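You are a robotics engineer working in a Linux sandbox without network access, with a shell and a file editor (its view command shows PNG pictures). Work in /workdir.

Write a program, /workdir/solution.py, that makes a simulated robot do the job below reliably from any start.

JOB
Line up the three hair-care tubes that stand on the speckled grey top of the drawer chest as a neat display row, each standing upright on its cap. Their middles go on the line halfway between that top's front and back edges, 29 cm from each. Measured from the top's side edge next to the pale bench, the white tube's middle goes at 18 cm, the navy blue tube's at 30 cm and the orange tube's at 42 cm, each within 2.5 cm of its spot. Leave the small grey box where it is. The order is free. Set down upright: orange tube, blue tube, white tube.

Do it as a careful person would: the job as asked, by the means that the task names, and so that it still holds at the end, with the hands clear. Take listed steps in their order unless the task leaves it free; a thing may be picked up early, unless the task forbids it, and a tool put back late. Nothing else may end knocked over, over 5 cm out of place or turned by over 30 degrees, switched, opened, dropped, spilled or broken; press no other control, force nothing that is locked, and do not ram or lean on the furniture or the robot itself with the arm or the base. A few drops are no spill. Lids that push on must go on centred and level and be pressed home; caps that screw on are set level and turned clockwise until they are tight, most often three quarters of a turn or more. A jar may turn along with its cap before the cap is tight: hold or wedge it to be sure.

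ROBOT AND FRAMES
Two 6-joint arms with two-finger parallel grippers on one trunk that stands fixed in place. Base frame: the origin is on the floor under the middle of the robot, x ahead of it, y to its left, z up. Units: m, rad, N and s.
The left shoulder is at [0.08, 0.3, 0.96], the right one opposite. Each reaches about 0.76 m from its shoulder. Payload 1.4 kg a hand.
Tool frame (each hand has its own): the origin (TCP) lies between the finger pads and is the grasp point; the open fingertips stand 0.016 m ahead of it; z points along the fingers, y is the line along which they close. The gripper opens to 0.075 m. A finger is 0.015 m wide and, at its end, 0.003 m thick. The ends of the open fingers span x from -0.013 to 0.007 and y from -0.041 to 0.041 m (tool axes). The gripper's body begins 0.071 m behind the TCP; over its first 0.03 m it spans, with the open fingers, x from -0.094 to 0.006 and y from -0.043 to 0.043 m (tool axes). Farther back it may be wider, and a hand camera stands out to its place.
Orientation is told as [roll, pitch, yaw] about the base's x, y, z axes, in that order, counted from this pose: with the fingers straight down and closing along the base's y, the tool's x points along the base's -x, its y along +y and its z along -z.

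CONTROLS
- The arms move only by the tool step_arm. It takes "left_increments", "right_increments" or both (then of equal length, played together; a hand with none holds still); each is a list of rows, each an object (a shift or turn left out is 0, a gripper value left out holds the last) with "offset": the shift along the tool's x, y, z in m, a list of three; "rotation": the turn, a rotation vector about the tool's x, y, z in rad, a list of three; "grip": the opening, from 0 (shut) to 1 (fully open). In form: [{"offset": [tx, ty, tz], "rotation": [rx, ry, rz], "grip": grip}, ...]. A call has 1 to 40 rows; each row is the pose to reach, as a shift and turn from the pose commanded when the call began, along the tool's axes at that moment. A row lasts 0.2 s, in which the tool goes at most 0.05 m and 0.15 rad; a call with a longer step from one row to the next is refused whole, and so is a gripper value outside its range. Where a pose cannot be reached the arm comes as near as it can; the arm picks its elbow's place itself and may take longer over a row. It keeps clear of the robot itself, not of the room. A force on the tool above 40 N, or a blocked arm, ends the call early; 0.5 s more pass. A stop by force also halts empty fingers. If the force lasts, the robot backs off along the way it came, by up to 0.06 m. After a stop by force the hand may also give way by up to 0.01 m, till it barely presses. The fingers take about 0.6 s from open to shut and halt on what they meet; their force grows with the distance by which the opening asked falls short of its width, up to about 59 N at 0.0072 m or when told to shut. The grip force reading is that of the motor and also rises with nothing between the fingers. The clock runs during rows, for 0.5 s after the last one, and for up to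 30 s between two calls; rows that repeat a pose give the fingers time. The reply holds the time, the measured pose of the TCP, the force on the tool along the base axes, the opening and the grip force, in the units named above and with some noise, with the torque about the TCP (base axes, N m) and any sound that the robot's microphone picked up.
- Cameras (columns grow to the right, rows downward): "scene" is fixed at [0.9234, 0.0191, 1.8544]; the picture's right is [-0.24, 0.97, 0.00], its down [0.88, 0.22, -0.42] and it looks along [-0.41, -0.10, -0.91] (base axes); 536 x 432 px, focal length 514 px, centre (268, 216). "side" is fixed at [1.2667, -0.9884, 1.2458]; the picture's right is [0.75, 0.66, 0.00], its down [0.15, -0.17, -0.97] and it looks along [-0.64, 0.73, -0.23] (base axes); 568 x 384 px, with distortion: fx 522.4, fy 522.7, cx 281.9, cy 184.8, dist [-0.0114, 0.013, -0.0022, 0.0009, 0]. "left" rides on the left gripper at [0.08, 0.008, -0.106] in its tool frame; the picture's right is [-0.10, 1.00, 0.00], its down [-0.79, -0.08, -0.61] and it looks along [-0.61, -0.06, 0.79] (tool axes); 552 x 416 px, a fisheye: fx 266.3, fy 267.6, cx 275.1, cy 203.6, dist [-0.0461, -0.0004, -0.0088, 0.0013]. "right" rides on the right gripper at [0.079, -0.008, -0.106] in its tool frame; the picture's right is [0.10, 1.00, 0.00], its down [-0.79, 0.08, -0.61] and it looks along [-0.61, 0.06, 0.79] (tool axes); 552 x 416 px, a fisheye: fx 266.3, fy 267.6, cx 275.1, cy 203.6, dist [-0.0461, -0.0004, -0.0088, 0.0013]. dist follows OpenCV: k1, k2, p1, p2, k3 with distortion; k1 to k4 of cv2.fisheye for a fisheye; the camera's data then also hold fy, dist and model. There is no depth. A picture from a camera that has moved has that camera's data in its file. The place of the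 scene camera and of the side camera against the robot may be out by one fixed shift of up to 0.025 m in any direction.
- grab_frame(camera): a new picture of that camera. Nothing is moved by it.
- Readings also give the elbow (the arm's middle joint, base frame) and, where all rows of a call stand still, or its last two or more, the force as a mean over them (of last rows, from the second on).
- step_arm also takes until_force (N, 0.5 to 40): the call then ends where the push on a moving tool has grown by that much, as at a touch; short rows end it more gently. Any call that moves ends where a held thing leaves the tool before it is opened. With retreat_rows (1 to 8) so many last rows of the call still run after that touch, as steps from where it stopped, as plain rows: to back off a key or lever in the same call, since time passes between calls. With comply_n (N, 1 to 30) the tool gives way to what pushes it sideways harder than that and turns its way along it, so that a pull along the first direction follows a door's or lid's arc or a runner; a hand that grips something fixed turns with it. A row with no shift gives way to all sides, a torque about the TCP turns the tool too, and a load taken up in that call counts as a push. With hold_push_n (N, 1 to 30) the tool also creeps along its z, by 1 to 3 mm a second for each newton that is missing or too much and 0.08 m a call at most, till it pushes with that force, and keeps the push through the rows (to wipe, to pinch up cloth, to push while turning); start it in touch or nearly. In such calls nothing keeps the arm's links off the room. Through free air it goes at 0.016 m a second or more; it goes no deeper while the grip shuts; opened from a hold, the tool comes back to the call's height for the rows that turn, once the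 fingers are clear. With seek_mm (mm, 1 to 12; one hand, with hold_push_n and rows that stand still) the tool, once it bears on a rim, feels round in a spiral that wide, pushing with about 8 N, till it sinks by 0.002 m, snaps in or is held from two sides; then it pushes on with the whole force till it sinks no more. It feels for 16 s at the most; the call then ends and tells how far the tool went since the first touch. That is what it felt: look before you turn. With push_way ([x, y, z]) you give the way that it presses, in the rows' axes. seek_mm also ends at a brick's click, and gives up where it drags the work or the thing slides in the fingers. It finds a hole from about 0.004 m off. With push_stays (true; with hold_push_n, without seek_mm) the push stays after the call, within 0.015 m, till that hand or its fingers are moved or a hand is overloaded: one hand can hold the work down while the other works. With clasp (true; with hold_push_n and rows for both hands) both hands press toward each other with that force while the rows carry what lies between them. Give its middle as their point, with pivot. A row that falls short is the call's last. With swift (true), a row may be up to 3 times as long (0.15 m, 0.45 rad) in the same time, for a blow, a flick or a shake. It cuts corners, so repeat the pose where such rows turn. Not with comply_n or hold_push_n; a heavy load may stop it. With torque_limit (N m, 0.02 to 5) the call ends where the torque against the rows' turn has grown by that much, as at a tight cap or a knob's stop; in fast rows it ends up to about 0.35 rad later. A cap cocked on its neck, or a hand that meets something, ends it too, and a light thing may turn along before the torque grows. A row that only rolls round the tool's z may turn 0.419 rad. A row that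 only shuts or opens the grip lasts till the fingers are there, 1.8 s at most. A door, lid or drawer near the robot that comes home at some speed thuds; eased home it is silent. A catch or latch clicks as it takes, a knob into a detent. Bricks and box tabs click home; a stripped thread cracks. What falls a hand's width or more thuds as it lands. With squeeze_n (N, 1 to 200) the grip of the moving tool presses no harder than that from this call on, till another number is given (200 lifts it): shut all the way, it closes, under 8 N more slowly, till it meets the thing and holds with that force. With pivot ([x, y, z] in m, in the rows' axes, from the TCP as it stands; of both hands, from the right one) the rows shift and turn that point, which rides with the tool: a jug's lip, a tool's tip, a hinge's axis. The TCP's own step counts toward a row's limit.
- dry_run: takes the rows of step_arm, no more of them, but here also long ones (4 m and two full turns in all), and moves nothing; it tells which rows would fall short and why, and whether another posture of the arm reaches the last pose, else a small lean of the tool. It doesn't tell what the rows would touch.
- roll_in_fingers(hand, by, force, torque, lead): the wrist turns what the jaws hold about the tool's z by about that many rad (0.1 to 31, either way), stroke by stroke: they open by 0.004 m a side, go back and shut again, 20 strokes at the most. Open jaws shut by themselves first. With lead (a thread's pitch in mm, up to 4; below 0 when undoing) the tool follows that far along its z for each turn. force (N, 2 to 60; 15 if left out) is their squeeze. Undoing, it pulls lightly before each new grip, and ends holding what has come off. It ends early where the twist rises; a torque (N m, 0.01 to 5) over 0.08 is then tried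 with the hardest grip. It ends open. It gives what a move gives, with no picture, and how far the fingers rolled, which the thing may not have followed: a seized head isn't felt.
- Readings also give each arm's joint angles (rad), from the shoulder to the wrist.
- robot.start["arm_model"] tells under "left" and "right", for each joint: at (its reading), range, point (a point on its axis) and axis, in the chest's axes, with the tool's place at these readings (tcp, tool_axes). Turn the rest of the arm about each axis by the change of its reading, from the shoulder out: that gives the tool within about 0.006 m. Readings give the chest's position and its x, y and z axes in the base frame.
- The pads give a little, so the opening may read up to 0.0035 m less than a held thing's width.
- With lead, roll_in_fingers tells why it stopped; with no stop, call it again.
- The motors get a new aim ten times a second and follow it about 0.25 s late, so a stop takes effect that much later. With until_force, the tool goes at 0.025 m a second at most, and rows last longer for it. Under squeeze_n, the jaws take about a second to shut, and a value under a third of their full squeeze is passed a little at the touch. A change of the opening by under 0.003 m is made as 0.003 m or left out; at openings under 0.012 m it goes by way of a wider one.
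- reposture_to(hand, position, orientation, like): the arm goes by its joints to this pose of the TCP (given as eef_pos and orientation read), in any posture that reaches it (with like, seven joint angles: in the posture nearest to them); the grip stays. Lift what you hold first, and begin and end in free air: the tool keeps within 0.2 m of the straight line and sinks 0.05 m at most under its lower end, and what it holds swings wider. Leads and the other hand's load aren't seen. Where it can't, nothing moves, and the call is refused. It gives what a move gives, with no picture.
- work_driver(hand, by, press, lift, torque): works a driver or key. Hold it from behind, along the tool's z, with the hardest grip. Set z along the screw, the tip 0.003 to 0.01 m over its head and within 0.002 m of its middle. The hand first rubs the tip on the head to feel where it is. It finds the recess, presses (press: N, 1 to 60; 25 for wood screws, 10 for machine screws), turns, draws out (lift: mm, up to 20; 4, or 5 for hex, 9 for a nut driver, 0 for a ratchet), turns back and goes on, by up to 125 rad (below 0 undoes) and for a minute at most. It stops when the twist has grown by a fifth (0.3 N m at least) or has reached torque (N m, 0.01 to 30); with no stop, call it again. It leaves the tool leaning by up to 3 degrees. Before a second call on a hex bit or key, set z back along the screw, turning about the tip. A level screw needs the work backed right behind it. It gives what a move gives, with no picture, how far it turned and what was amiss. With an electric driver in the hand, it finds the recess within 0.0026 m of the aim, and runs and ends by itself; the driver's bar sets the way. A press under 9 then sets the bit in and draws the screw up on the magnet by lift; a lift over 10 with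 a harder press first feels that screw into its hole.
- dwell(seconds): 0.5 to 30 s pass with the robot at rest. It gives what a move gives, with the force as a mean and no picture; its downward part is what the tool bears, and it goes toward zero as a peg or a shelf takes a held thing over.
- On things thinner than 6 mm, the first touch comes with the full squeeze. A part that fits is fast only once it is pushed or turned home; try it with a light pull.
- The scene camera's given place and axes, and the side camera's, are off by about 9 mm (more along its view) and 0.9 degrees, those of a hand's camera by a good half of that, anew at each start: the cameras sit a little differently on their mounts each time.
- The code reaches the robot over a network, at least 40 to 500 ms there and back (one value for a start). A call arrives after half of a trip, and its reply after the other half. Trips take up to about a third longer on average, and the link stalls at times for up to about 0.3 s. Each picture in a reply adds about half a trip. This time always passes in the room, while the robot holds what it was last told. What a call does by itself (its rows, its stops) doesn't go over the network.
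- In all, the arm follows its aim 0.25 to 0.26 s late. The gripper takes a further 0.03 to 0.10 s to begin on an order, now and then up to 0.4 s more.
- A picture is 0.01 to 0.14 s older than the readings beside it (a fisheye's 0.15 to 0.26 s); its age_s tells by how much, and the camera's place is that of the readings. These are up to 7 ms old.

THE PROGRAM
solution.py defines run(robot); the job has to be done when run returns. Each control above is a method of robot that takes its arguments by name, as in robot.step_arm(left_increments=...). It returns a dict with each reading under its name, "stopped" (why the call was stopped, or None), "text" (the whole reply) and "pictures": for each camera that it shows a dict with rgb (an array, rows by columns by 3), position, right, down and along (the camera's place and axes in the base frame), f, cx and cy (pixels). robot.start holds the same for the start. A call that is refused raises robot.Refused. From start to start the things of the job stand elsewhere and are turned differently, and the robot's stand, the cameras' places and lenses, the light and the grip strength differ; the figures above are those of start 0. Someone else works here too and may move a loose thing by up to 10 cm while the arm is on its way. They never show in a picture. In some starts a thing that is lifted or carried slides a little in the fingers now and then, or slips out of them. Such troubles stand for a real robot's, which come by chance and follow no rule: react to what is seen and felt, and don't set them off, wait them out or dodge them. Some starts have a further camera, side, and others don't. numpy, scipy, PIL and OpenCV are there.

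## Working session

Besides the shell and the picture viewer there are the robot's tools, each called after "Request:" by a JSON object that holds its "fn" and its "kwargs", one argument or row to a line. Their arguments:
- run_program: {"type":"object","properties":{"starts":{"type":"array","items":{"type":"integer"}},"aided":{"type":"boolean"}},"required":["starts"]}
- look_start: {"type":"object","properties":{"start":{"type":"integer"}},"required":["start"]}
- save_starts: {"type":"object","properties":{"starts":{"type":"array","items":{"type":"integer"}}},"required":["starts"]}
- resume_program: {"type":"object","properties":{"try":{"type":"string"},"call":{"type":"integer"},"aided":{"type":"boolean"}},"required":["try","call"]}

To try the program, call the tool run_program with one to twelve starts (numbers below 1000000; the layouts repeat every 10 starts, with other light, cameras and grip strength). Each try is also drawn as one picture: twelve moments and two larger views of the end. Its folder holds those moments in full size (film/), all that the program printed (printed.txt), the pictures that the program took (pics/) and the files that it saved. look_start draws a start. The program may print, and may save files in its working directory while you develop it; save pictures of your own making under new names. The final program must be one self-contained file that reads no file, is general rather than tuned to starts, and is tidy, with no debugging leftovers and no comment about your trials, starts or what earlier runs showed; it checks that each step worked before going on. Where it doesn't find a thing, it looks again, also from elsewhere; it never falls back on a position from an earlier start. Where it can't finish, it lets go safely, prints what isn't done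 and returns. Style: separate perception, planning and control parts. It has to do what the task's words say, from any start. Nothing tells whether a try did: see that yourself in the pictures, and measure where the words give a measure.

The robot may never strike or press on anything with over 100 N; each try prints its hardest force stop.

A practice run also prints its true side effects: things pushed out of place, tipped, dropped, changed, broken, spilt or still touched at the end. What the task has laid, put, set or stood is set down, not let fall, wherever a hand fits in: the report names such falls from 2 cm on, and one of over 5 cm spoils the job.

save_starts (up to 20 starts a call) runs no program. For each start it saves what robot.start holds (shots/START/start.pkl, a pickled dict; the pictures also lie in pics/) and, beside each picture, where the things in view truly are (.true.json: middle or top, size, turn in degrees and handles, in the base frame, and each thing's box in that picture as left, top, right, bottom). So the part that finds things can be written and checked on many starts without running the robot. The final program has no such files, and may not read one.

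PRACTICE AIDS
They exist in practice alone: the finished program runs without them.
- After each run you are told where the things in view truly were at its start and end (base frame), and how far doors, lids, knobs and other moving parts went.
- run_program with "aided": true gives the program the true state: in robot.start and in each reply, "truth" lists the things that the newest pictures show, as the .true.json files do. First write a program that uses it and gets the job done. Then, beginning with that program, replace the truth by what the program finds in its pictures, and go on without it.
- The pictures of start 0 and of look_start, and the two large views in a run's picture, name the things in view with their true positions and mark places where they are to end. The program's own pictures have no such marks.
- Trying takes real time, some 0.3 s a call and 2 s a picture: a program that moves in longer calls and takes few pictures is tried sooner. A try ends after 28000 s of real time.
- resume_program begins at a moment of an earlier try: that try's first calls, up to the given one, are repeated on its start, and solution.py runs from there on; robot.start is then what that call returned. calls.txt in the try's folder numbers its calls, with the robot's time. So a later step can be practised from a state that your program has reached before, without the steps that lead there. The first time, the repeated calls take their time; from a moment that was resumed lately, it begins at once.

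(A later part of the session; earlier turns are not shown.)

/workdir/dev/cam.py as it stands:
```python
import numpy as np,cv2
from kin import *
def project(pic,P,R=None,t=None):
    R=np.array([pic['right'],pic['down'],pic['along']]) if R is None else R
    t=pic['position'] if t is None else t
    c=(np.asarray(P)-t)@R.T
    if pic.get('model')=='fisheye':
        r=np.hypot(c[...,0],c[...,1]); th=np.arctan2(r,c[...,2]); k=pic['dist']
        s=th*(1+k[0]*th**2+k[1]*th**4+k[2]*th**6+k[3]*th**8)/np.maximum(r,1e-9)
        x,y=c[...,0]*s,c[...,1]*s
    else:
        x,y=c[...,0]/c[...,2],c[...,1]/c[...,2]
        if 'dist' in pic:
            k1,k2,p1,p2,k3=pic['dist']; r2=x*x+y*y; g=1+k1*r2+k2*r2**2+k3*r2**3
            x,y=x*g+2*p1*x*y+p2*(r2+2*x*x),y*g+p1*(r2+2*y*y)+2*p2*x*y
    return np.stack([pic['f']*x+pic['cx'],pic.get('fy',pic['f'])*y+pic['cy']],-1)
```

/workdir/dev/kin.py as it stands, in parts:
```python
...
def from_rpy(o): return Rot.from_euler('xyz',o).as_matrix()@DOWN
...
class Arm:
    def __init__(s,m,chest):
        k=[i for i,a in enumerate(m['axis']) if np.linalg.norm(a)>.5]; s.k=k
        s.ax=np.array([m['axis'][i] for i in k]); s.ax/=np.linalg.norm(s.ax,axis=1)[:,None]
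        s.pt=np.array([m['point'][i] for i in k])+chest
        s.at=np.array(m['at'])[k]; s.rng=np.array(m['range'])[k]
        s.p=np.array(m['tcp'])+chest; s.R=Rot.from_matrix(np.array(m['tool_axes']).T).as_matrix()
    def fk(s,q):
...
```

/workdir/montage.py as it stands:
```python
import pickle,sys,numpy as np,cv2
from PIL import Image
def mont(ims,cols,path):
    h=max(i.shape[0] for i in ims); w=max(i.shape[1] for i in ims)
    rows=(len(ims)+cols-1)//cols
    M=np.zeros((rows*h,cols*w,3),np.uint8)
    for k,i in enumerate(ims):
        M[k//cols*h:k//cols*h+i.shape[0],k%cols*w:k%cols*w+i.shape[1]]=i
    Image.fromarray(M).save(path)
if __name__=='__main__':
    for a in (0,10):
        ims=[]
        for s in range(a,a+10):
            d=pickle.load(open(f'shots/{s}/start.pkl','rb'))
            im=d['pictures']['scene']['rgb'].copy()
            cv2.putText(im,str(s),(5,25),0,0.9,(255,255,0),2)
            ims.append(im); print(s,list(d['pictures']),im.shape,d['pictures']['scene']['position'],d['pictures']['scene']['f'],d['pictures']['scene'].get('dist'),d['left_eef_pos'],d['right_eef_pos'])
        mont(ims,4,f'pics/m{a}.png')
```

View /workdir/pics/a.png

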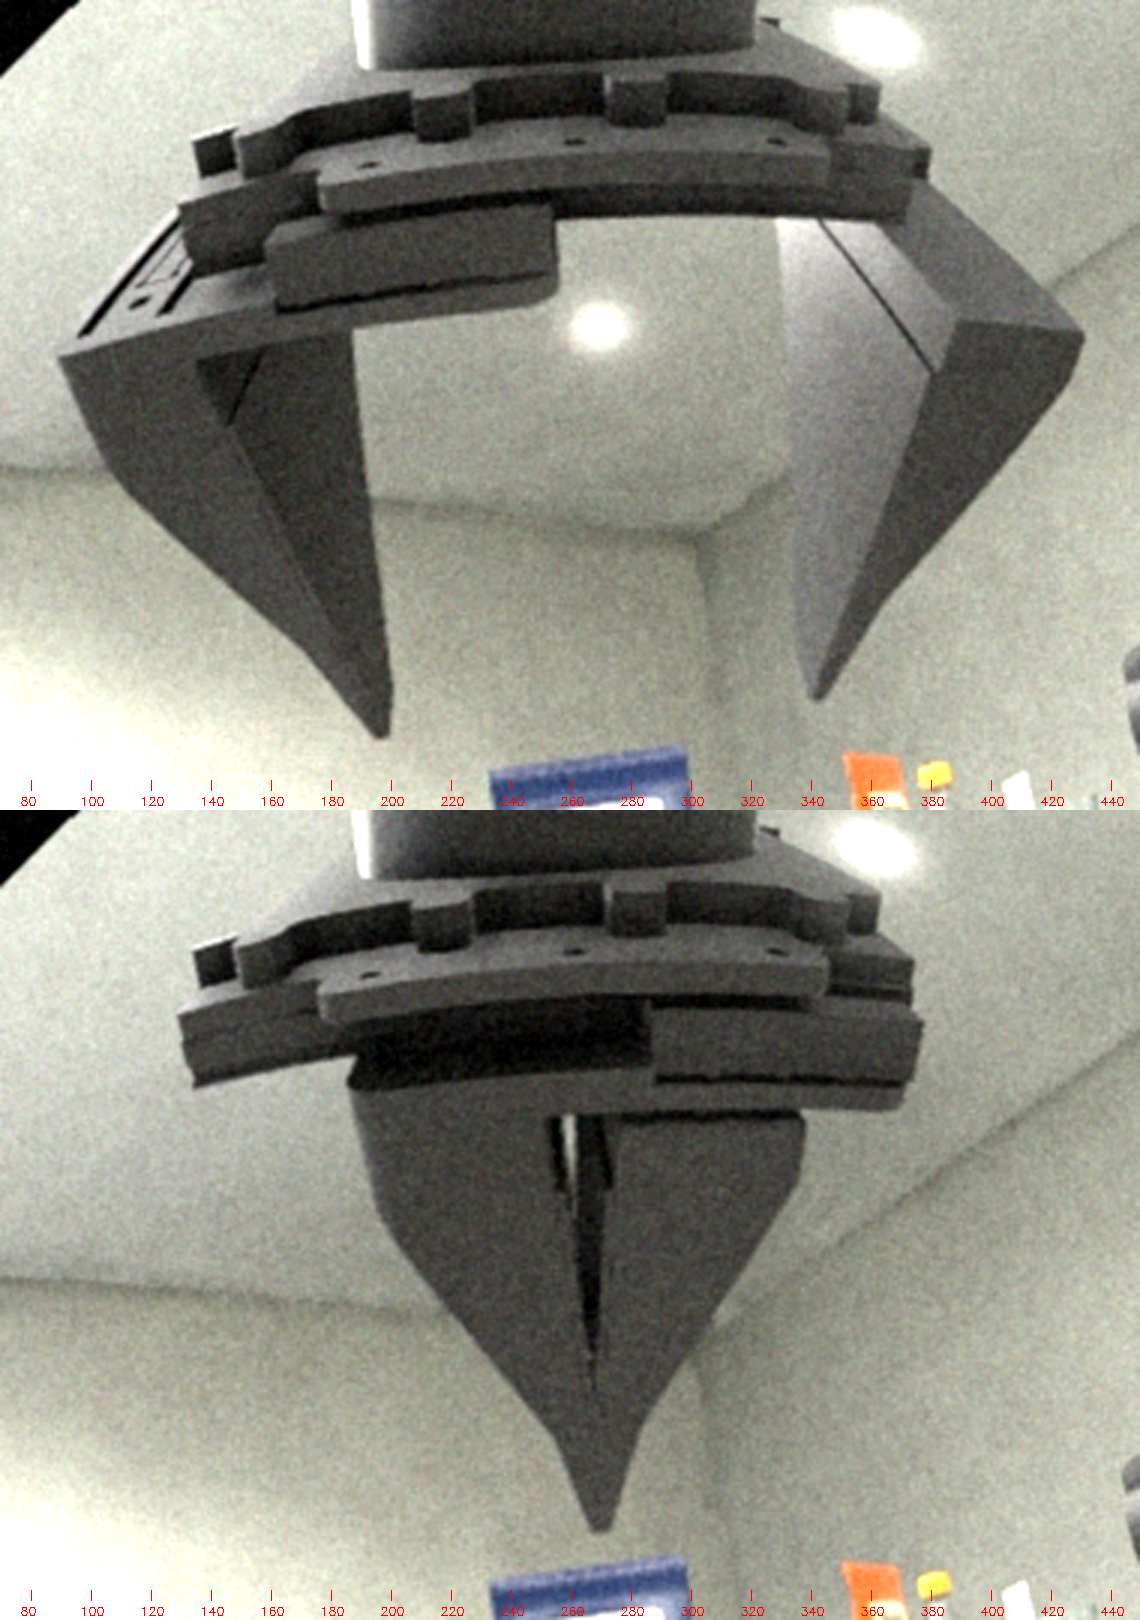

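```bash
cd /workdir; cat > /tmp/t.py <<'E'
import sys; sys.path.insert(0,'/workdir/dev'); sys.path.insert(0,'/workdir')
from cam import *
import pickle
from scipy.optimize import least_squares
np.set_printoptions(precision=4,suppress=True)
L=pickle.load(open('runs/004_start1/log.pkl','rb'))
pic=L[0][2]['pictures']['left']; r=L[0][3]
p=np.array(r['left_eef_pos']); R=from_rpy(r['left_orientation'])
print('cam in tool',R.T@(pic['position']-p), pic['rgb'].shape)
def px(u): return np.array([551-((u[0]+.5)/3-.5+70),415-((u[1]+.5)/3-.5)])
for s,a,b in [(1,(60,357),(347,272)),(1,(108,468),(380,395)),(1,(305,650),(557,625)),(1,(378,738),(597,720)),(-1,(1084,337),(804,306)),(-1,(1070,380),(799,370)),(-1,(882,603),(641,613)),(-1,(819,699),(605,719))]:
    f=lambda X:np.r_[project(pic,p+R@X)-px(a),project(pic,p+R@(X-[0,s*.0375,0]))-px(b)]
    o=least_squares(f,[0,s*.04,0]); print(o.x,o.fun)
for s in range(20):
    d=pickle.load(open(f'shots/{s}/start.pkl','rb'))
    for h in ('left','right'):
        pic=d['pictures'][h]; p=np.array(d[h+'_eef_pos']); R=from_rpy(d[h+'_orientation'])
        print(R.T@(pic['position']-p),R.T@pic['along'],pic['f'],pic['cx'],pic['cy'],pic['rgb'].shape,end=' | ')
    print()
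E
python3 /tmp/t.py
```

```text
cam in tool [ 0.081   0.0084 -0.1073] (416, 552, 3)
[ 0.0073  0.0659 -0.0734] [ 0.886   2.6883 -0.386  -2.3909]
[ 0.0082  0.065  -0.0574] [ 0.9986  4.4486 -0.5022 -4.015 ]
[ 0.0108  0.0476 -0.0192] [ 0.0672  0.8206 -0.0616 -0.7897]
[0.0111 0.0425 0.0061] [ 0.0254  0.4301 -0.0344 -0.4209]
[ 0.0103 -0.0554 -0.0681] [-0.1979  1.3395  0.029  -1.1426]
[ 0.0103 -0.0559 -0.0605] [ 0.0597 -0.6042 -0.0019  0.5206]
[ 0.0086 -0.0397 -0.0174] [ 0.095   1.3316 -0.0954 -1.2505]
[ 0.0103 -0.0339  0.0069] [-0.0017 -0.0162  0.0013  0.0156]
[ 0.078   0.0077 -0.1056] [-0.6083 -0.0595  0.7914] 266.3 275.1 203.6 (416, 552, 3) | [ 0.0785 -0.009  -0.1057] [-0.6083  0.0595  0.7916] 266.3 275.1 203.6 (416, 552, 3) | 
[ 0.0801  0.009  -0.1056] [-0.6099 -0.0594  0.7902] 266.3 275.1 203.6 (416, 552, 3) | [ 0.0787 -0.0066 -0.1056] [-0.6098  0.0593  0.7903] 266.3 275.1 203.6 (416, 552, 3) | 
[ 0.0795  0.0066 -0.106 ] [-0.6085 -0.0587  0.7914] 266.3 275.1 203.6 (416, 552, 3) | [ 0.0804 -0.008  -0.1058] [-0.6082  0.0593  0.7917] 266.3 275.1 203.6 (416, 552, 3) | 
[ 0.0807  0.0068 -0.1055] [-0.6077 -0.0597  0.7919] 266.3 275.1 203.6 (416, 552, 3) | [ 0.0809 -0.0074 -0.1056] [-0.6083  0.0598  0.7915] 266.3 275.1 203.6 (416, 552, 3) | 
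[ 0.0805  0.0087 -0.1059] [-0.6078 -0.0601  0.7918] 266.3 275.1 203.6 (416, 552, 3) | [ 0.0797 -0.0068 -0.1057] [-0.6087  0.0595  0.7912] 266.3 275.1 203.6 (416, 552, 3) | 
[ 0.0806  0.0082 -0.1058] [-0.6093 -0.0604  0.7907] 266.3 275.1 203.6 (416, 552, 3) | [ 0.0798 -0.0072 -0.1059] [-0.6101  0.0605  0.7901] 266.3 275.1 203.6 (416, 552, 3) | 
[ 0.0807  0.0085 -0.1059] [-0.6097 -0.0604  0.7902] 266.3 275.1 203.6 (416, 552, 3) | [ 0.0794 -0.0067 -0.1056] [-0.6106  0.0601  0.7896] 266.3 275.1 203.6 (416, 552, 3) | 
[ 0.0803  0.0073 -0.1056] [-0.6087 -0.0603  0.7912] 266.3 275.1 203.6 (416, 552, 3) | [ 0.0804 -0.0074 -0.1058] [-0.6077  0.0604  0.7918] 266.3 275.1 203.6 (416, 552, 3) | 
[ 0.0783  0.0088 -0.1055] [-0.6096 -0.0601  0.7905] 266.3 275.1 203.6 (416, 552, 3) | [ 0.0783 -0.0085 -0.1056] [-0.6088  0.0608  0.7909] 266.3 275.1 203.6 (416, 552, 3) | 
[ 0.0785  0.0087 -0.106 ] [-0.6093 -0.0597  0.7906] 266.3 275.1 203.6 (416, 552, 3) | [ 0.0785 -0.0077 -0.106 ] [-0.6091  0.0604  0.7908] 266.3 275.1 203.6 (416, 552, 3) | 
[ 0.0784  0.008  -0.1056] [-0.6094 -0.0591  0.7906] 266.3 275.1 203.6 (416, 552, 3) | [ 0.0787 -0.0085 -0.106 ] [-0.6102  0.0599  0.7901] 266.3 275.1 203.6 (416, 552, 3) | 
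[ 0.0804  0.0093 -0.1051] [-0.6081 -0.0594  0.7916] 266.3 275.1 203.6 (416, 552, 3) | [ 0.0787 -0.0064 -0.1055] [-0.6085  0.0602  0.7911] 266.3 275.1 203.6 (416, 552, 3) | 
[ 0.0796  0.0067 -0.1058] [-0.6098 -0.0601  0.7903] 266.3 275.1 203.6 (416, 552, 3) | [ 0.0808 -0.0082 -0.1059] [-0.609   0.0597  0.7909] 266.3 275.1 203.6 (416, 552, 3) | 
[ 0.0784  0.0079 -0.1057] [-0.6075 -0.0592  0.7921] 266.3 275.1 203.6 (416, 552, 3) | [ 0.0793 -0.0089 -0.1059] [-0.6074  0.06    0.7921] 266.3 275.1 203.6 (416, 552, 3) | 
[ 0.0788  0.0069 -0.1059] [-0.6093 -0.0619  0.7906] 266.3 275.1 203.6 (416, 552, 3) | [ 0.0796 -0.0089 -0.1059] [-0.6093  0.0576  0.791 ] 266.3 275.1 203.6 (416, 552, 3) | 
[ 0.0787  0.0085 -0.106 ] [-0.6087 -0.0602  0.7911] 266.3 275.1 203.6 (416, 552, 3) | [ 0.0784 -0.0078 -0.1057] [-0.6091  0.0582  0.7909] 266.3 275.1 203.6 (416, 552, 3) | 
[ 0.0798  0.0092 -0.1057] [-0.6088 -0.0592  0.7911] 266.3 275.1 203.6 (416, 552, 3) | [ 0.0783 -0.0069 -0.106 ] [-0.6078  0.0589  0.7919] 266.3 275.1 203.6 (416, 552, 3) | 
[ 0.0787  0.0091 -0.1053] [-0.6098 -0.0607  0.7902] 266.3 275.1 203.6 (416, 552, 3) | [ 0.0778 -0.008  -0.1056] [-0.6093  0.0594  0.7907] 266.3 275.1 203.6 (416, 552, 3) | 
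[ 0.0789  0.007  -0.1057] [-0.6103 -0.0579  0.79  ] 266.3 275.1 203.6 (416, 552, 3) | [ 0.0798 -0.0093 -0.1055] [-0.6095  0.0611  0.7904] 266.3 275.1 203.6 (416, 552, 3) | 
[ 0.0782  0.0069 -0.1057] [-0.6096 -0.0559  0.7909] 266.3 275.1 203.6 (416, 552, 3) | [ 0.0795 -0.0093 -0.1054] [-0.609   0.0618  0.7907] 266.3 275.1 203.6 (416, 552, 3) | 
```

```bash
cd /workdir; mkdir -p src; cat > src/a_head.py <<'E'
"""Line up the three hair-care tubes on the drawer chest's top.

Perception fits models of the top and of the tubes to the pictures, planning picks the order, the hand and
a clear way for each move, and control carries the moves out and checks them.
"""
import itertools
from dataclasses import dataclass, replace

import cv2
import numpy as np
from scipy.spatial.transform import Rotation

# ----------------------------------------------------------------------------------------------------------
# The job and its things (m, rad, N)
# ----------------------------------------------------------------------------------------------------------

TOP_HEIGHT, TOP_DEPTH, TOP_WIDTH = 0.87, 0.58, 0.60
SPOT_FROM_BENCH_EDGE = {"orange": 0.42, "navy": 0.30, "white": 0.18}
TOLERANCE = 0.025
CAP_RADIUS = 0.0225


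@dataclass(frozen=True)
class Make:
    """A tube's size, and the colours of its parts."""
    length: float
    crimp: float
    cap: str
    band: str
    body: str
    label: str


MAKES = {"orange": Make(0.19, 0.067, "bottle green", "bottle green", "orange", "cream"),
         "navy": Make(0.20, 0.070, "salmon", "salmon", "navy", "ivory"),
         "white": Make(0.17, 0.066, "brown", "green", "white", "mint")}

# ----------------------------------------------------------------------------------------------------------
# Geometry
# ----------------------------------------------------------------------------------------------------------

UP = np.array([0.0, 0.0, 1.0])
FINGERS_DOWN = np.diag([-1.0, 1.0, -1.0])


def turn(vector):
    """Rotation matrices for rotation vectors of any leading shape."""
    vector = np.asarray(vector, float)
    return Rotation.from_rotvec(vector.reshape(-1, 3)).as_matrix().reshape(vector.shape + (3,))


def turn_vector(matrix):
    return Rotation.from_matrix(matrix).as_rotvec()


def about_z(angle):
    return turn(np.asarray(angle, float)[..., None] * UP)


def direction(heading):
    heading = np.asarray(heading, float)
    return np.stack([np.cos(heading), np.sin(heading), np.zeros_like(heading)], -1)


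def unit(vector):
    return vector / np.maximum(np.linalg.norm(vector, axis=-1, keepdims=True), 1e-12)


def bearing(vector):
    return np.arctan2(vector[..., 1], vector[..., 0])


def swing(start, end):
    """The shortest turn from one unit vector to another, as a rotation vector."""
    axis = np.cross(start, end)
    return unit(axis) * np.arctan2(np.linalg.norm(axis), start @ end)


def flat_distance(a, b):
    return float(np.hypot(a[0] - b[0], a[1] - b[1]))


@dataclass(frozen=True)
class Pose:
    """A place, and axes as the columns of a matrix."""
    place: np.ndarray
    axes: np.ndarray

    def __matmul__(self, other):
        return Pose(self.place + self.axes @ other.place, self.axes @ other.axes)

    def inverse(self):
        return Pose(-self.axes.T @ self.place, self.axes.T)

    def shifted(self, shift):
        return Pose(self.place + shift, self.axes)

    def apply(self, points):
        return np.asarray(points) @ self.axes.T + self.place

    def toward(self, other, part):
        return Pose(self.place + part * (other.place - self.place),
                    turn(part * turn_vector(other.axes @ self.axes.T)) @ self.axes)

    @property
    def tilt(self):
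        return float(np.arccos(np.clip(self.axes[2, 2], -1, 1)))


def is_standing(tube):
    """A tube's pose has its origin under the cap, z along the tube and x along the crimp."""
    return tube.tilt < 0.35


@dataclass(frozen=True)
class Layout:
    """The top (y toward the pale bench), the tubes by name, and other things as posts (x, y, radius, top)."""
    top: Pose
    tubes: dict
    clutter: np.ndarray

    def spot(self, name):
        return self.top.apply([0.0, TOP_WIDTH / 2 - SPOT_FROM_BENCH_EDGE[name], 0.0])

    def miss(self, name):
        """How far a tube is from its spot; infinite unless it is seen standing."""
        tube = self.tubes.get(name)
        return flat_distance(tube.place, self.spot(name)) if tube and is_standing(tube) else np.inf

    def inset(self, points):
        """How far points lie inside the top's edges."""
        local = np.abs(self.top.inverse().apply(points))
        return np.minimum(TOP_DEPTH / 2 - local[..., 0], TOP_WIDTH / 2 - local[..., 1])

    def with_tube(self, name, tube):
        return replace(self, tubes={**self.tubes, name: tube})

    def shifted(self, shift):
        return Layout(self.top.shifted(shift), {name: tube.shifted(shift) for name, tube in self.tubes.items()},
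                      self.clutter + [shift[0], shift[1], 0.0, shift[2]])

E
cat > src/c_plan.py <<'E'

# ----------------------------------------------------------------------------------------------------------
# Planning
# ----------------------------------------------------------------------------------------------------------

SLANT = np.radians(70)      # of the fingers from straight down: keeps the hand's body behind a tube's crimp
GRIP_HEIGHT = 0.09          # above the cap's end, just over the tube's centre of mass
STAND_OFF = 0.11
TRAVEL_HEIGHT = 0.305       # of the TCP above the top: the hand camera then clears the tallest tube
TRAVEL_RADIUS = 0.55
HEADINGS = np.radians(np.arange(-80, 81, 8.0))
MOVE_COST = 3.0

# The open hand as balls in the tool frame: x, y, z, radius.
HAND_BALLS = np.array(
    [(x, side * y, z, radius) for side in (-1, 1) for x, y, z, radius in (
        (-0.003, 0.038, 0.008, 0.009), (-0.008, 0.036, -0.020, 0.015), (-0.010, 0.044, -0.055, 0.019),
        (-0.055, 0.044, -0.058, 0.019), (-0.018, 0.024, -0.088, 0.026), (-0.070, 0.024, -0.088, 0.026))]
    + [(-0.044, 0, -0.125, 0.034), (-0.044, 0, -0.170, 0.038), (-0.100, 0, -0.166, 0.035),
       (0.035, 0, -0.112, 0.014), (0.082, 0, -0.112, 0.022)])
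FOREARM_RADIUS = 0.036


def hand_axes(heading, slant=SLANT):
    """The tool's axes with the fingers pointing toward a heading and closing level."""
    return about_z(heading) @ turn([0.0, -slant, 0.0]) @ FINGERS_DOWN


class Arm:
    """An arm's links: a turning base, three joints that pitch in one plane, and a wrist that yaws and rolls."""

    def __init__(self, start, side):
        model = start["arm_model"][side]
        chest = Pose(np.array(start["chest position"]), np.array(start["chest axes"]).T)
        joints = [index for index, axis in enumerate(model["axis"]) if any(axis)]
        point = chest.apply(np.array(model["point"])[joints])
        axis = np.array(model["axis"])[joints] @ chest.axes.T
        tool = chest @ Pose(np.array(model["tcp"]), np.array(model["tool_axes"]).T)
        centre = point[4] + axis[4] * ((point[5] - point[4]) @ axis[4])
        self.base = point[0] * [1, 1, 0]
        outward = unit((point[3] - self.base) * [1, 1, 0])
        chain = np.array([[(p - self.base) @ outward, p[2]] for p in (*point[1:4], centre)])
        links = np.diff(chain, axis=0)
        self.shoulder, self.lengths = chain[0], np.linalg.norm(links, axis=1)
        self.wrist = tool.inverse().apply(centre)
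        ranges = np.array(model["range"])[joints]
        bends = np.diff(np.r_[0.0, np.arctan2(links[:, 0], links[:, 1] + 1e-9) % (2 * np.pi)])
        bends = (bends + np.pi) % (2 * np.pi) - np.pi
        pitch_ranges = ranges[1:4] + (bends - np.array(model["at"])[joints][1:4])[:, None]
        self.ranges = np.vstack([pitch_ranges, ranges[4:] - ranges[4:].mean(1, keepdims=True)])

    def solve(self, place, axes):
        """For tool poses: the balls that fill hand and forearm, and the slack left in reach and joints (m)."""
        centre = place + axes @ self.wrist
        reach = (centre - self.base) * [1, 1, 0]
        outward = unit(reach)
        across = np.cross(UP, outward)
        fingers = axes[..., 2]
        last = np.arctan2((fingers * outward).sum(-1), fingers[..., 2]) % (2 * np.pi)
        upper, fore, short = self.lengths
        far = np.linalg.norm(reach, axis=-1) - short * np.sin(last) - self.shoulder[0]
        high = centre[..., 2] - short * np.cos(last) - self.shoulder[1]
        span = np.hypot(far, high)
        first = np.arctan2(far, high) - np.arccos(np.clip((upper**2 + span**2 - fore**2) / (2 * upper * span), -1, 1))
        second = np.arctan2(far - upper * np.sin(first), high - upper * np.cos(first))
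        unrolled = np.cross(across, np.sin(last)[..., None] * outward + np.cos(last)[..., None] * UP)
        angles = np.stack([first, second - first, last - second, np.arcsin(np.clip((fingers * across).sum(-1), -1, 1)),
                           np.arccos(np.clip((axes[..., 0] * unrolled).sum(-1), -1, 1))], -1)
        play = np.minimum(angles - self.ranges[:, 0], self.ranges[:, 1] - angles).min(-1)
        back = fore * np.array([0.0, 0.25, 0.5])
        out = (self.shoulder[0] + far)[..., None] - back * np.sin(second)[..., None]
        height = (self.shoulder[1] + high)[..., None] - back * np.cos(second)[..., None]
        forearm = self.base + out[..., None] * outward[..., None, :] + height[..., None] * UP
        hand = place[..., None, :] + HAND_BALLS[:, :3] @ np.swapaxes(axes, -1, -2)
        return np.concatenate([hand, forearm], -2), np.minimum(upper + fore - span, 0.15 * play)

    def overhead(self, place, level):
        """Where the tool travels above a place: clear of the tubes and within reach."""
        reach = (place - self.base) * [1, 1, 0]
        radius = np.linalg.norm(reach, axis=-1, keepdims=True)
        return self.base + reach * np.minimum(1.0, TRAVEL_RADIUS / radius) + (level + TRAVEL_HEIGHT) * UP

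    def rest(self, level):
        return Pose(self.base + [0.27, 0.0, level + TRAVEL_HEIGHT], hand_axes(0.0))


BALL_RADII = np.r_[HAND_BALLS[:, 3], [FOREARM_RADIUS] * 3]


def posts_of(name, tube):
    """A tube as upright posts (x, y, radius, top) that enclose it."""
    make = MAKES[name]
    if is_standing(tube):
        wing = make.crimp / 2 - 0.012
        points, radii = [(0, 0, make.length), (wing, 0, make.length), (-wing, 0, make.length)], [CAP_RADIUS, 0.012, 0.012]
        places = tube.apply(points)
        return np.c_[places[:, :2], radii, places[:, 2]]
    places = tube.apply(np.linspace(0.015, make.length - 0.015, 5)[:, None] * UP)
    return np.c_[places[:, :2], np.linspace(CAP_RADIUS, make.crimp / 2, 5) + 0.003, places[:, 2] + CAP_RADIUS]


def clearance(centres, radii, posts):
    """The least gap between a set of balls and the posts, for each set."""
    gap = np.full(centres.shape[:-1], np.inf)
    for x, y, radius, top in posts:
        beside = np.hypot(centres[..., 0] - x, centres[..., 1] - y) - radius
        above = centres[..., 2] - top
        gap = np.minimum(gap, np.where(above > 0, np.hypot(np.maximum(beside, 0), above), beside))
    return (gap - radii).min(-1)


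def strain(gap, slack):
    """The cost of passing things closely or of working at the end of the arm's range."""
    cost = 12 * np.maximum(0, 1 - gap / 0.04)**2 + 8 * np.maximum(0, 1 - slack / 0.035)**2
    return np.where((gap < 0.003) | (slack < 0.004), np.inf, cost)


@dataclass(frozen=True)
class Move:
    """One hand takes one standing tube along a path of (x, y, heading), low over the top."""
    name: str
    side: str
    path: np.ndarray
    cost: float

    def outcome(self, layout):
        tube = layout.tubes[self.name]
        end = Pose(np.r_[self.path[-1, :2], tube.place[2]], about_z(self.path[-1, 2] - self.path[0, 2]) @ tube.axes)
        return layout.with_tube(self.name, end)


class Planner:
    def __init__(self, arms):
        self.arms = arms

    def posts(self, layout, name, side):
        """All that a hand has to keep clear of while it handles the named tube."""
        level = layout.top.place[2]
        robot = [(*self.arms[side].base[:2], 0.06, level + 0.1)]
        robot += [(*arm.rest(level).place[:2] - [0.06, 0], 0.08, level + 0.6)
                  for other, arm in self.arms.items() if other != side]
        tubes = [posts_of(other, tube) for other, tube in layout.tubes.items() if other != name]
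        return np.vstack([robot, layout.clutter, *tubes])

    def lane_cost(self, side, foot, headings, posts):
        """The cost, per heading, of coming down to the stand-off and going in to a tube, or of leaving that way."""
        arm = self.arms[side]
        grip = foot + GRIP_HEIGHT * UP
        stand_off = grip - STAND_OFF * direction(headings)
        above = arm.overhead(stand_off, foot[2])
        places = np.concatenate([np.linspace(grip + 0 * stand_off, stand_off, 5), np.linspace(stand_off, above, 4)[1:]])
        balls, slack = arm.solve(places, hand_axes(headings))
        askew = headings - bearing(foot - arm.base)
        return strain(clearance(balls, BALL_RADII, posts).min(0), slack.min(0)) + askew**2

    def carry(self, layout, name, side, start, end, detours=True, grip_heading=None):
        """The cheapest move of a tube between two places with one hand, or None."""
        posts = self.posts(layout, name, side)
        if grip_heading is None:
            takes, take_costs = self.best_lanes(side, start, posts)
        else:
            takes, take_costs = np.array([grip_heading]), np.zeros(1)
        leaves, leave_costs = self.best_lanes(side, end, posts)
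        if not len(takes) or not len(leaves):
            return None
        best = None
        for corners in [(start + end)[None] / 2] + ([self.open_places(layout, 0.045)] if detours else []):
            legs = np.linalg.norm(corners - start, axis=1), np.linalg.norm(end - corners, axis=1)
            length = legs[0] + legs[1] + 1e-9
            part = np.linspace(0, 1, 9)[:, None]
            feet = np.concatenate([start + part[..., None] * (corners - start), corners + part[..., None] * (end - corners)])
            done = np.concatenate([part * legs[0], legs[0] + part * legs[1]]) / length
            tube_gap = clearance(feet[..., None, :], MAKES[name].crimp / 2 - 0.005, posts).min(0)
            for (take, take_cost), (leave, leave_cost) in itertools.product(zip(takes, take_costs), zip(leaves, leave_costs)):
                headings = take + done * (leave - take)
                balls, slack = self.arms[side].solve(feet + GRIP_HEIGHT * UP, hand_axes(headings))
                gap = np.minimum(clearance(balls, BALL_RADII, posts).min(0), tube_gap)
                cost = MOVE_COST + take_cost + leave_cost + strain(gap, slack.min(0)) + 3 * length + 0.3 * abs(leave - take)
                k = int(np.argmin(cost))
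                if np.isfinite(cost[k]) and (best is None or cost[k] < best.cost):
                    path = [(*start[:2], take), (*corners[k, :2], headings[8, k]), (*end[:2], leave)]
                    best = Move(name, side, np.array(path), float(cost[k]))
        return best

    def best_lanes(self, side, foot, posts):
        costs = self.lane_cost(side, foot, HEADINGS, posts)
        order = [k for k in np.argsort(costs)[:3] if np.isfinite(costs[k])]
        return HEADINGS[order], costs[order]

    @staticmethod
    def open_places(layout, spacing):
        """A grid of places well inside the top, on the robot's side of the row."""
        grid = np.mgrid[-TOP_DEPTH / 2:TOP_DEPTH / 2:spacing, -TOP_WIDTH / 2:TOP_WIDTH / 2:spacing].reshape(2, -1).T
        places = layout.top.apply(np.c_[grid, np.zeros(len(grid))])
        return places[(layout.inset(places) > 0.055) & (places[:, 0] < layout.top.place[0] + 0.06)]

    def direct(self, layout, name, end, detours=True):
        start = np.r_[layout.tubes[name].place[:2], end[2]]
        moves = [self.carry(layout, name, side, start, end, detours) for side in self.arms]
        return min(filter(None, moves), key=lambda move: move.cost, default=None)

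    def moves_to_spot(self, layout, name):
        """One move to the tube's spot, or two by way of a place where it changes hands; empty if there is no way."""
        spot = layout.spot(name)
        options = [[move] for move in [self.direct(layout, name, spot)] if move]
        if not options or options[0][0].cost > 2 * MOVE_COST + 2:
            for place in self.open_places(layout, 0.06):
                first = self.direct(layout, name, place, detours=False)
                second = first and self.direct(first.outcome(layout), name, spot, detours=False)
                if second:
                    options.append([first, second])
        return min(options, key=total_cost, default=[])

    def sequence(self, layout, names, known):
        """The moves that bring most of the named tubes to their spots at the least cost, and how many that is."""
        best = (0, [])
        for name in names:
            key = (name, frozenset(names))
            if key not in known:
                known[key] = self.moves_to_spot(layout, name)
            after = layout
            for move in known[key]:
                after = move.outcome(after)
            if known[key]:
                count, rest = self.sequence(after, [other for other in names if other != name], known)
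                best = min(best, (count + 1, known[key] + rest), key=lambda plan: (-plan[0], total_cost(plan[1])))
        return best

    def make_room(self, layout, names):
        """A move that takes some tube out of the way, so that one of the named ones can get to its spot."""
        options = []
        for blocker in (name for name, tube in layout.tubes.items() if is_standing(tube)):
            for place in self.open_places(layout, 0.09):
                aside = self.direct(layout, blocker, place, detours=False)
                for name in names if aside else ():
                    then = name != blocker and self.direct(aside.outcome(layout), name, layout.spot(name), detours=False)
                    if then:
                        options.append((blocker not in names, total_cost([aside, then]), aside))
        return min(options, key=lambda option: option[:2])[2] if options else None

    def next_move(self, layout, names):
        _, moves = self.sequence(layout, names, {})
        return moves[0] if moves else self.make_room(layout, names)


def total_cost(moves):
    return sum(move.cost for move in moves)

E
cat > dev/truthlay.py <<'E'
import numpy as np
def layout_from_truth(S,things,top=None):
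    tubes={};cl=[]
    for t in things:
        if 'worktop' in t['name']: top=S.Pose(np.array(t['top']),np.eye(3))
        elif t['name'].endswith('tube'):
            n=t['name'].split()[0]
            tubes[n]=S.Pose(np.array([*t['centre'][:2],t['foot_top_z'][0]-.007]),S.about_z(np.radians(t['yaw'])))
        elif 'box' in t['name']: cl.append((*t['centre'][:2],.039,.998))
    return S.Layout(top,tubes,np.array(cl).reshape(-1,4))
E
cat src/a_head.py src/c_plan.py > dev/core.py; cat > /tmp/t.py <<'E'
import sys,time,pickle,json; sys.path.insert(0,'/workdir/dev')
import core as S, numpy as np
from truthlay import *
np.set_printoptions(precision=3,suppress=True,linewidth=200)
for s in range(10):
    d=pickle.load(open(f'shots/{s}/start.pkl','rb'))
    lay=layout_from_truth(S,json.load(open(f'shots/{s}/pics/000_scene.true.json'))['things'])
    P=S.Planner({h:S.Arm(d,h) for h in ('left','right')})
    if s==0: print(P.arms['left'].__dict__)
    t=time.time(); n,mv=P.sequence(lay,list(S.MAKES),{}); print(s,n,round(time.time()-t,1))
    for m in mv: print('   ',m.name,m.side,round(m.cost,1),(m.path*[1,1,57.3]).round(2).tolist())
E
python3 /tmp/t.py
```

```text
{'base': array([0.06, 0.3 , 0.  ]), 'shoulder': array([0.02, 0.96]), 'lengths': array([0.264, 0.252, 0.074]), 'wrist': array([-0.044, -0.   , -0.166]), 'ranges': array([[-1.536,  2.059],
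       [-0.205,  2.814],
       [-1.296,  1.776],
       [-1.536,  1.536],
       [-2.059,  2.059]])}
0 3 3.1
    orange left 8.3 [[0.5, -0.02, -8.0], [0.6, -0.06, -24.42], [0.62, -0.1, -32.0]]
    navy left 3.4 [[0.52, 0.11, -24.0], [0.57, 0.07, -24.0], [0.62, 0.02, -24.0]]
    white left 4.2 [[0.51, -0.16, -40.0], [0.51, 0.08, -29.52], [0.62, 0.14, -24.0]]
1 3 2.9
    orange right 5.3 [[0.5, -0.09, 16.0], [0.6, -0.11, -10.86], [0.62, -0.15, -24.0]]
    navy left 3.4 [[0.52, 0.04, -32.0], [0.57, 0.0, -32.0], [0.62, -0.03, -32.0]]
    white left 4.4 [[0.51, -0.23, -48.0], [0.51, 0.03, -37.15], [0.62, 0.09, -32.0]]
2 3 1.9
    orange left 11.2 [[0.55, 0.13, -8.0], [0.5, 0.02, -24.0], [0.44, -0.1, -40.0]]
    orange right 6.4 [[0.44, -0.1, 32.0], [0.56, -0.1, 36.0], [0.67, -0.1, 40.0]]
    white left 3.9 [[0.56, -0.01, -24.0], [0.62, 0.07, -8.0], [0.67, 0.14, 8.0]]
    navy left 4.3 [[0.57, 0.26, -8.0], [0.56, 0.08, -8.0], [0.67, 0.02, -8.0]]
3 3 3.6
    orange left 13.1 [[0.43, -0.03, -16.0], [0.51, -0.06, -21.97], [0.62, -0.15, -32.0]]
    navy left 3.6 [[0.45, 0.1, -32.0], [0.54, 0.04, -32.0], [0.62, -0.03, -32.0]]
    white left 4.1 [[0.44, -0.17, -40.0], [0.51, 0.03, -34.98], [0.62, 0.09, -32.0]]
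4 3 2.8
    orange left 4.9 [[0.5, -0.04, -8.0], [0.6, -0.06, -18.77], [0.62, -0.1, -24.0]]
    navy left 3.4 [[0.52, 0.09, -24.0], [0.57, 0.06, -24.0], [0.62, 0.02, -24.0]]
    white left 4.3 [[0.51, -0.18, -40.0], [0.51, 0.08, -29.23], [0.62, 0.14, -24.0]]
5 3 2.8
    orange left 5.7 [[0.43, 0.02, -8.0], [0.55, -0.01, -20.79], [0.62, -0.1, -32.0]]
    navy left 3.6 [[0.45, 0.15, -24.0], [0.54, 0.08, -24.0], [0.62, 0.02, -24.0]]
    white left 4.1 [[0.44, -0.12, -40.0], [0.55, 0.12, -27.17], [0.62, 0.14, -24.0]]
6 3 3.6
    orange right 13.2 [[0.46, -0.03, 8.0], [0.7, -0.01, 33.46], [0.67, -0.15, 48.0]]
    navy left 3.7 [[0.48, 0.1, -24.0], [0.57, 0.04, -24.0], [0.67, -0.03, -24.0]]
    white left 4.2 [[0.46, -0.17, -40.0], [0.56, 0.03, -29.78], [0.67, 0.09, -24.0]]
7 3 2.1
    orange left 10.8 [[0.5, 0.13, -8.0], [0.44, 0.02, -24.0], [0.39, -0.1, -40.0]]
    orange right 6.7 [[0.39, -0.1, 48.0], [0.5, -0.1, 48.0], [0.62, -0.1, 48.0]]
    white left 3.9 [[0.51, -0.01, -24.0], [0.56, 0.06, -8.0], [0.62, 0.14, 8.0]]
    navy left 4.3 [[0.52, 0.26, 0.0], [0.51, 0.08, 0.0], [0.62, 0.02, 0.0]]
8 3 2.2
    orange right 3.7 [[0.5, -0.09, 8.0], [0.56, -0.09, 4.0], [0.62, -0.1, 0.0]]
    navy left 3.3 [[0.52, 0.04, -24.0], [0.57, 0.03, -24.0], [0.62, 0.02, -24.0]]
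    white left 4.4 [[0.51, -0.23, -40.0], [0.51, 0.08, -28.64], [0.62, 0.14, -24.0]]
9 3 2.6
    orange left 5.6 [[0.55, 0.01, -8.0], [0.65, -0.01, -18.77], [0.67, -0.05, -24.0]]
    navy left 3.4 [[0.57, 0.14, -24.0], [0.62, 0.11, -24.0], [0.67, 0.07, -24.0]]
    white left 4.3 [[0.56, -0.13, -32.0], [0.56, 0.13, -21.23], [0.67, 0.19, -16.0]]
```

```bash
cd /workdir; cat > dev/plotplan.py <<'E'
import sys,time,pickle,json; sys.path.insert(0,'/workdir/dev'); sys.path.insert(0,'/workdir')
import core as S, numpy as np, cv2
from truthlay import *
from montage import mont
np.set_printoptions(precision=3,suppress=True,linewidth=200)
def draw(P,lay,m):
    im=np.full((400,400,3),255,np.uint8); k=520
    px=lambda p:(int(200-(p[1])*k),int(400-(p[0]-.12)*k))
    c=lay.top.apply([[-.29,-.3,0],[-.29,.3,0],[.29,.3,0],[.29,-.3,0]]); cv2.polylines(im,[np.array([px(p) for p in c])],True,(120,120,120))
    posts=P.posts(lay,m.name,m.side); arm=P.arms[m.side]
    pts=np.concatenate([np.linspace(m.path[i],m.path[i+1],12) for i in range(len(m.path)-1)])
    pl=np.c_[pts[:,:2],np.full(len(pts),.96)]
    balls,slack=arm.solve(pl,S.hand_axes(pts[:,2])); gap=S.clearance(balls,S.BALL_RADII,posts)
    for i,col in ((0,(0,160,0)),(-1,(0,0,255))):
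        for b,r in zip(balls[i],S.BALL_RADII): cv2.circle(im,px(b),int(r*k),col,1)
    for p in posts: cv2.circle(im,px(p),int(p[2]*k),(200,0,0),-1)
    cv2.polylines(im,[np.array([px(p) for p in m.path])],False,(0,0,0),2)
    cv2.putText(im,f'{m.name} {m.side} c{m.cost:.1f} gap {gap[0]*1e3:.0f} {gap.min()*1e3:.0f} {gap[-1]*1e3:.0f} sl {slack.min()*1e3:.0f}',(3,15),0,.5,(0,0,0))
    return im
if __name__=='__main__':
  ims=[]
  for s in map(int,sys.argv[1:]):
    d=pickle.load(open(f'shots/{s}/start.pkl','rb'))
    lay=layout_from_truth(S,json.load(open(f'shots/{s}/pics/000_scene.true.json'))['things'])
    P=S.Planner({h:S.Arm(d,h) for h in ('left','right')})
    row=[]
    for k in range(5):
        names=[n for n in S.MAKES if lay.miss(n)>.01]
        if not names: row.append(np.zeros((400,400,3),np.uint8)); continue
        t=time.time(); m=P.next_move(lay,names); print(s,m.name,m.side,round(m.cost,1),round(time.time()-t,1))
        row.append(draw(P,lay,m)); lay=m.outcome(lay)
    ims+=row
  mont(ims,5,'pics/a.png')
E
python3 dev/plotplan.py 0 2 3 6 >/dev/null
```

```text
(no output)
```

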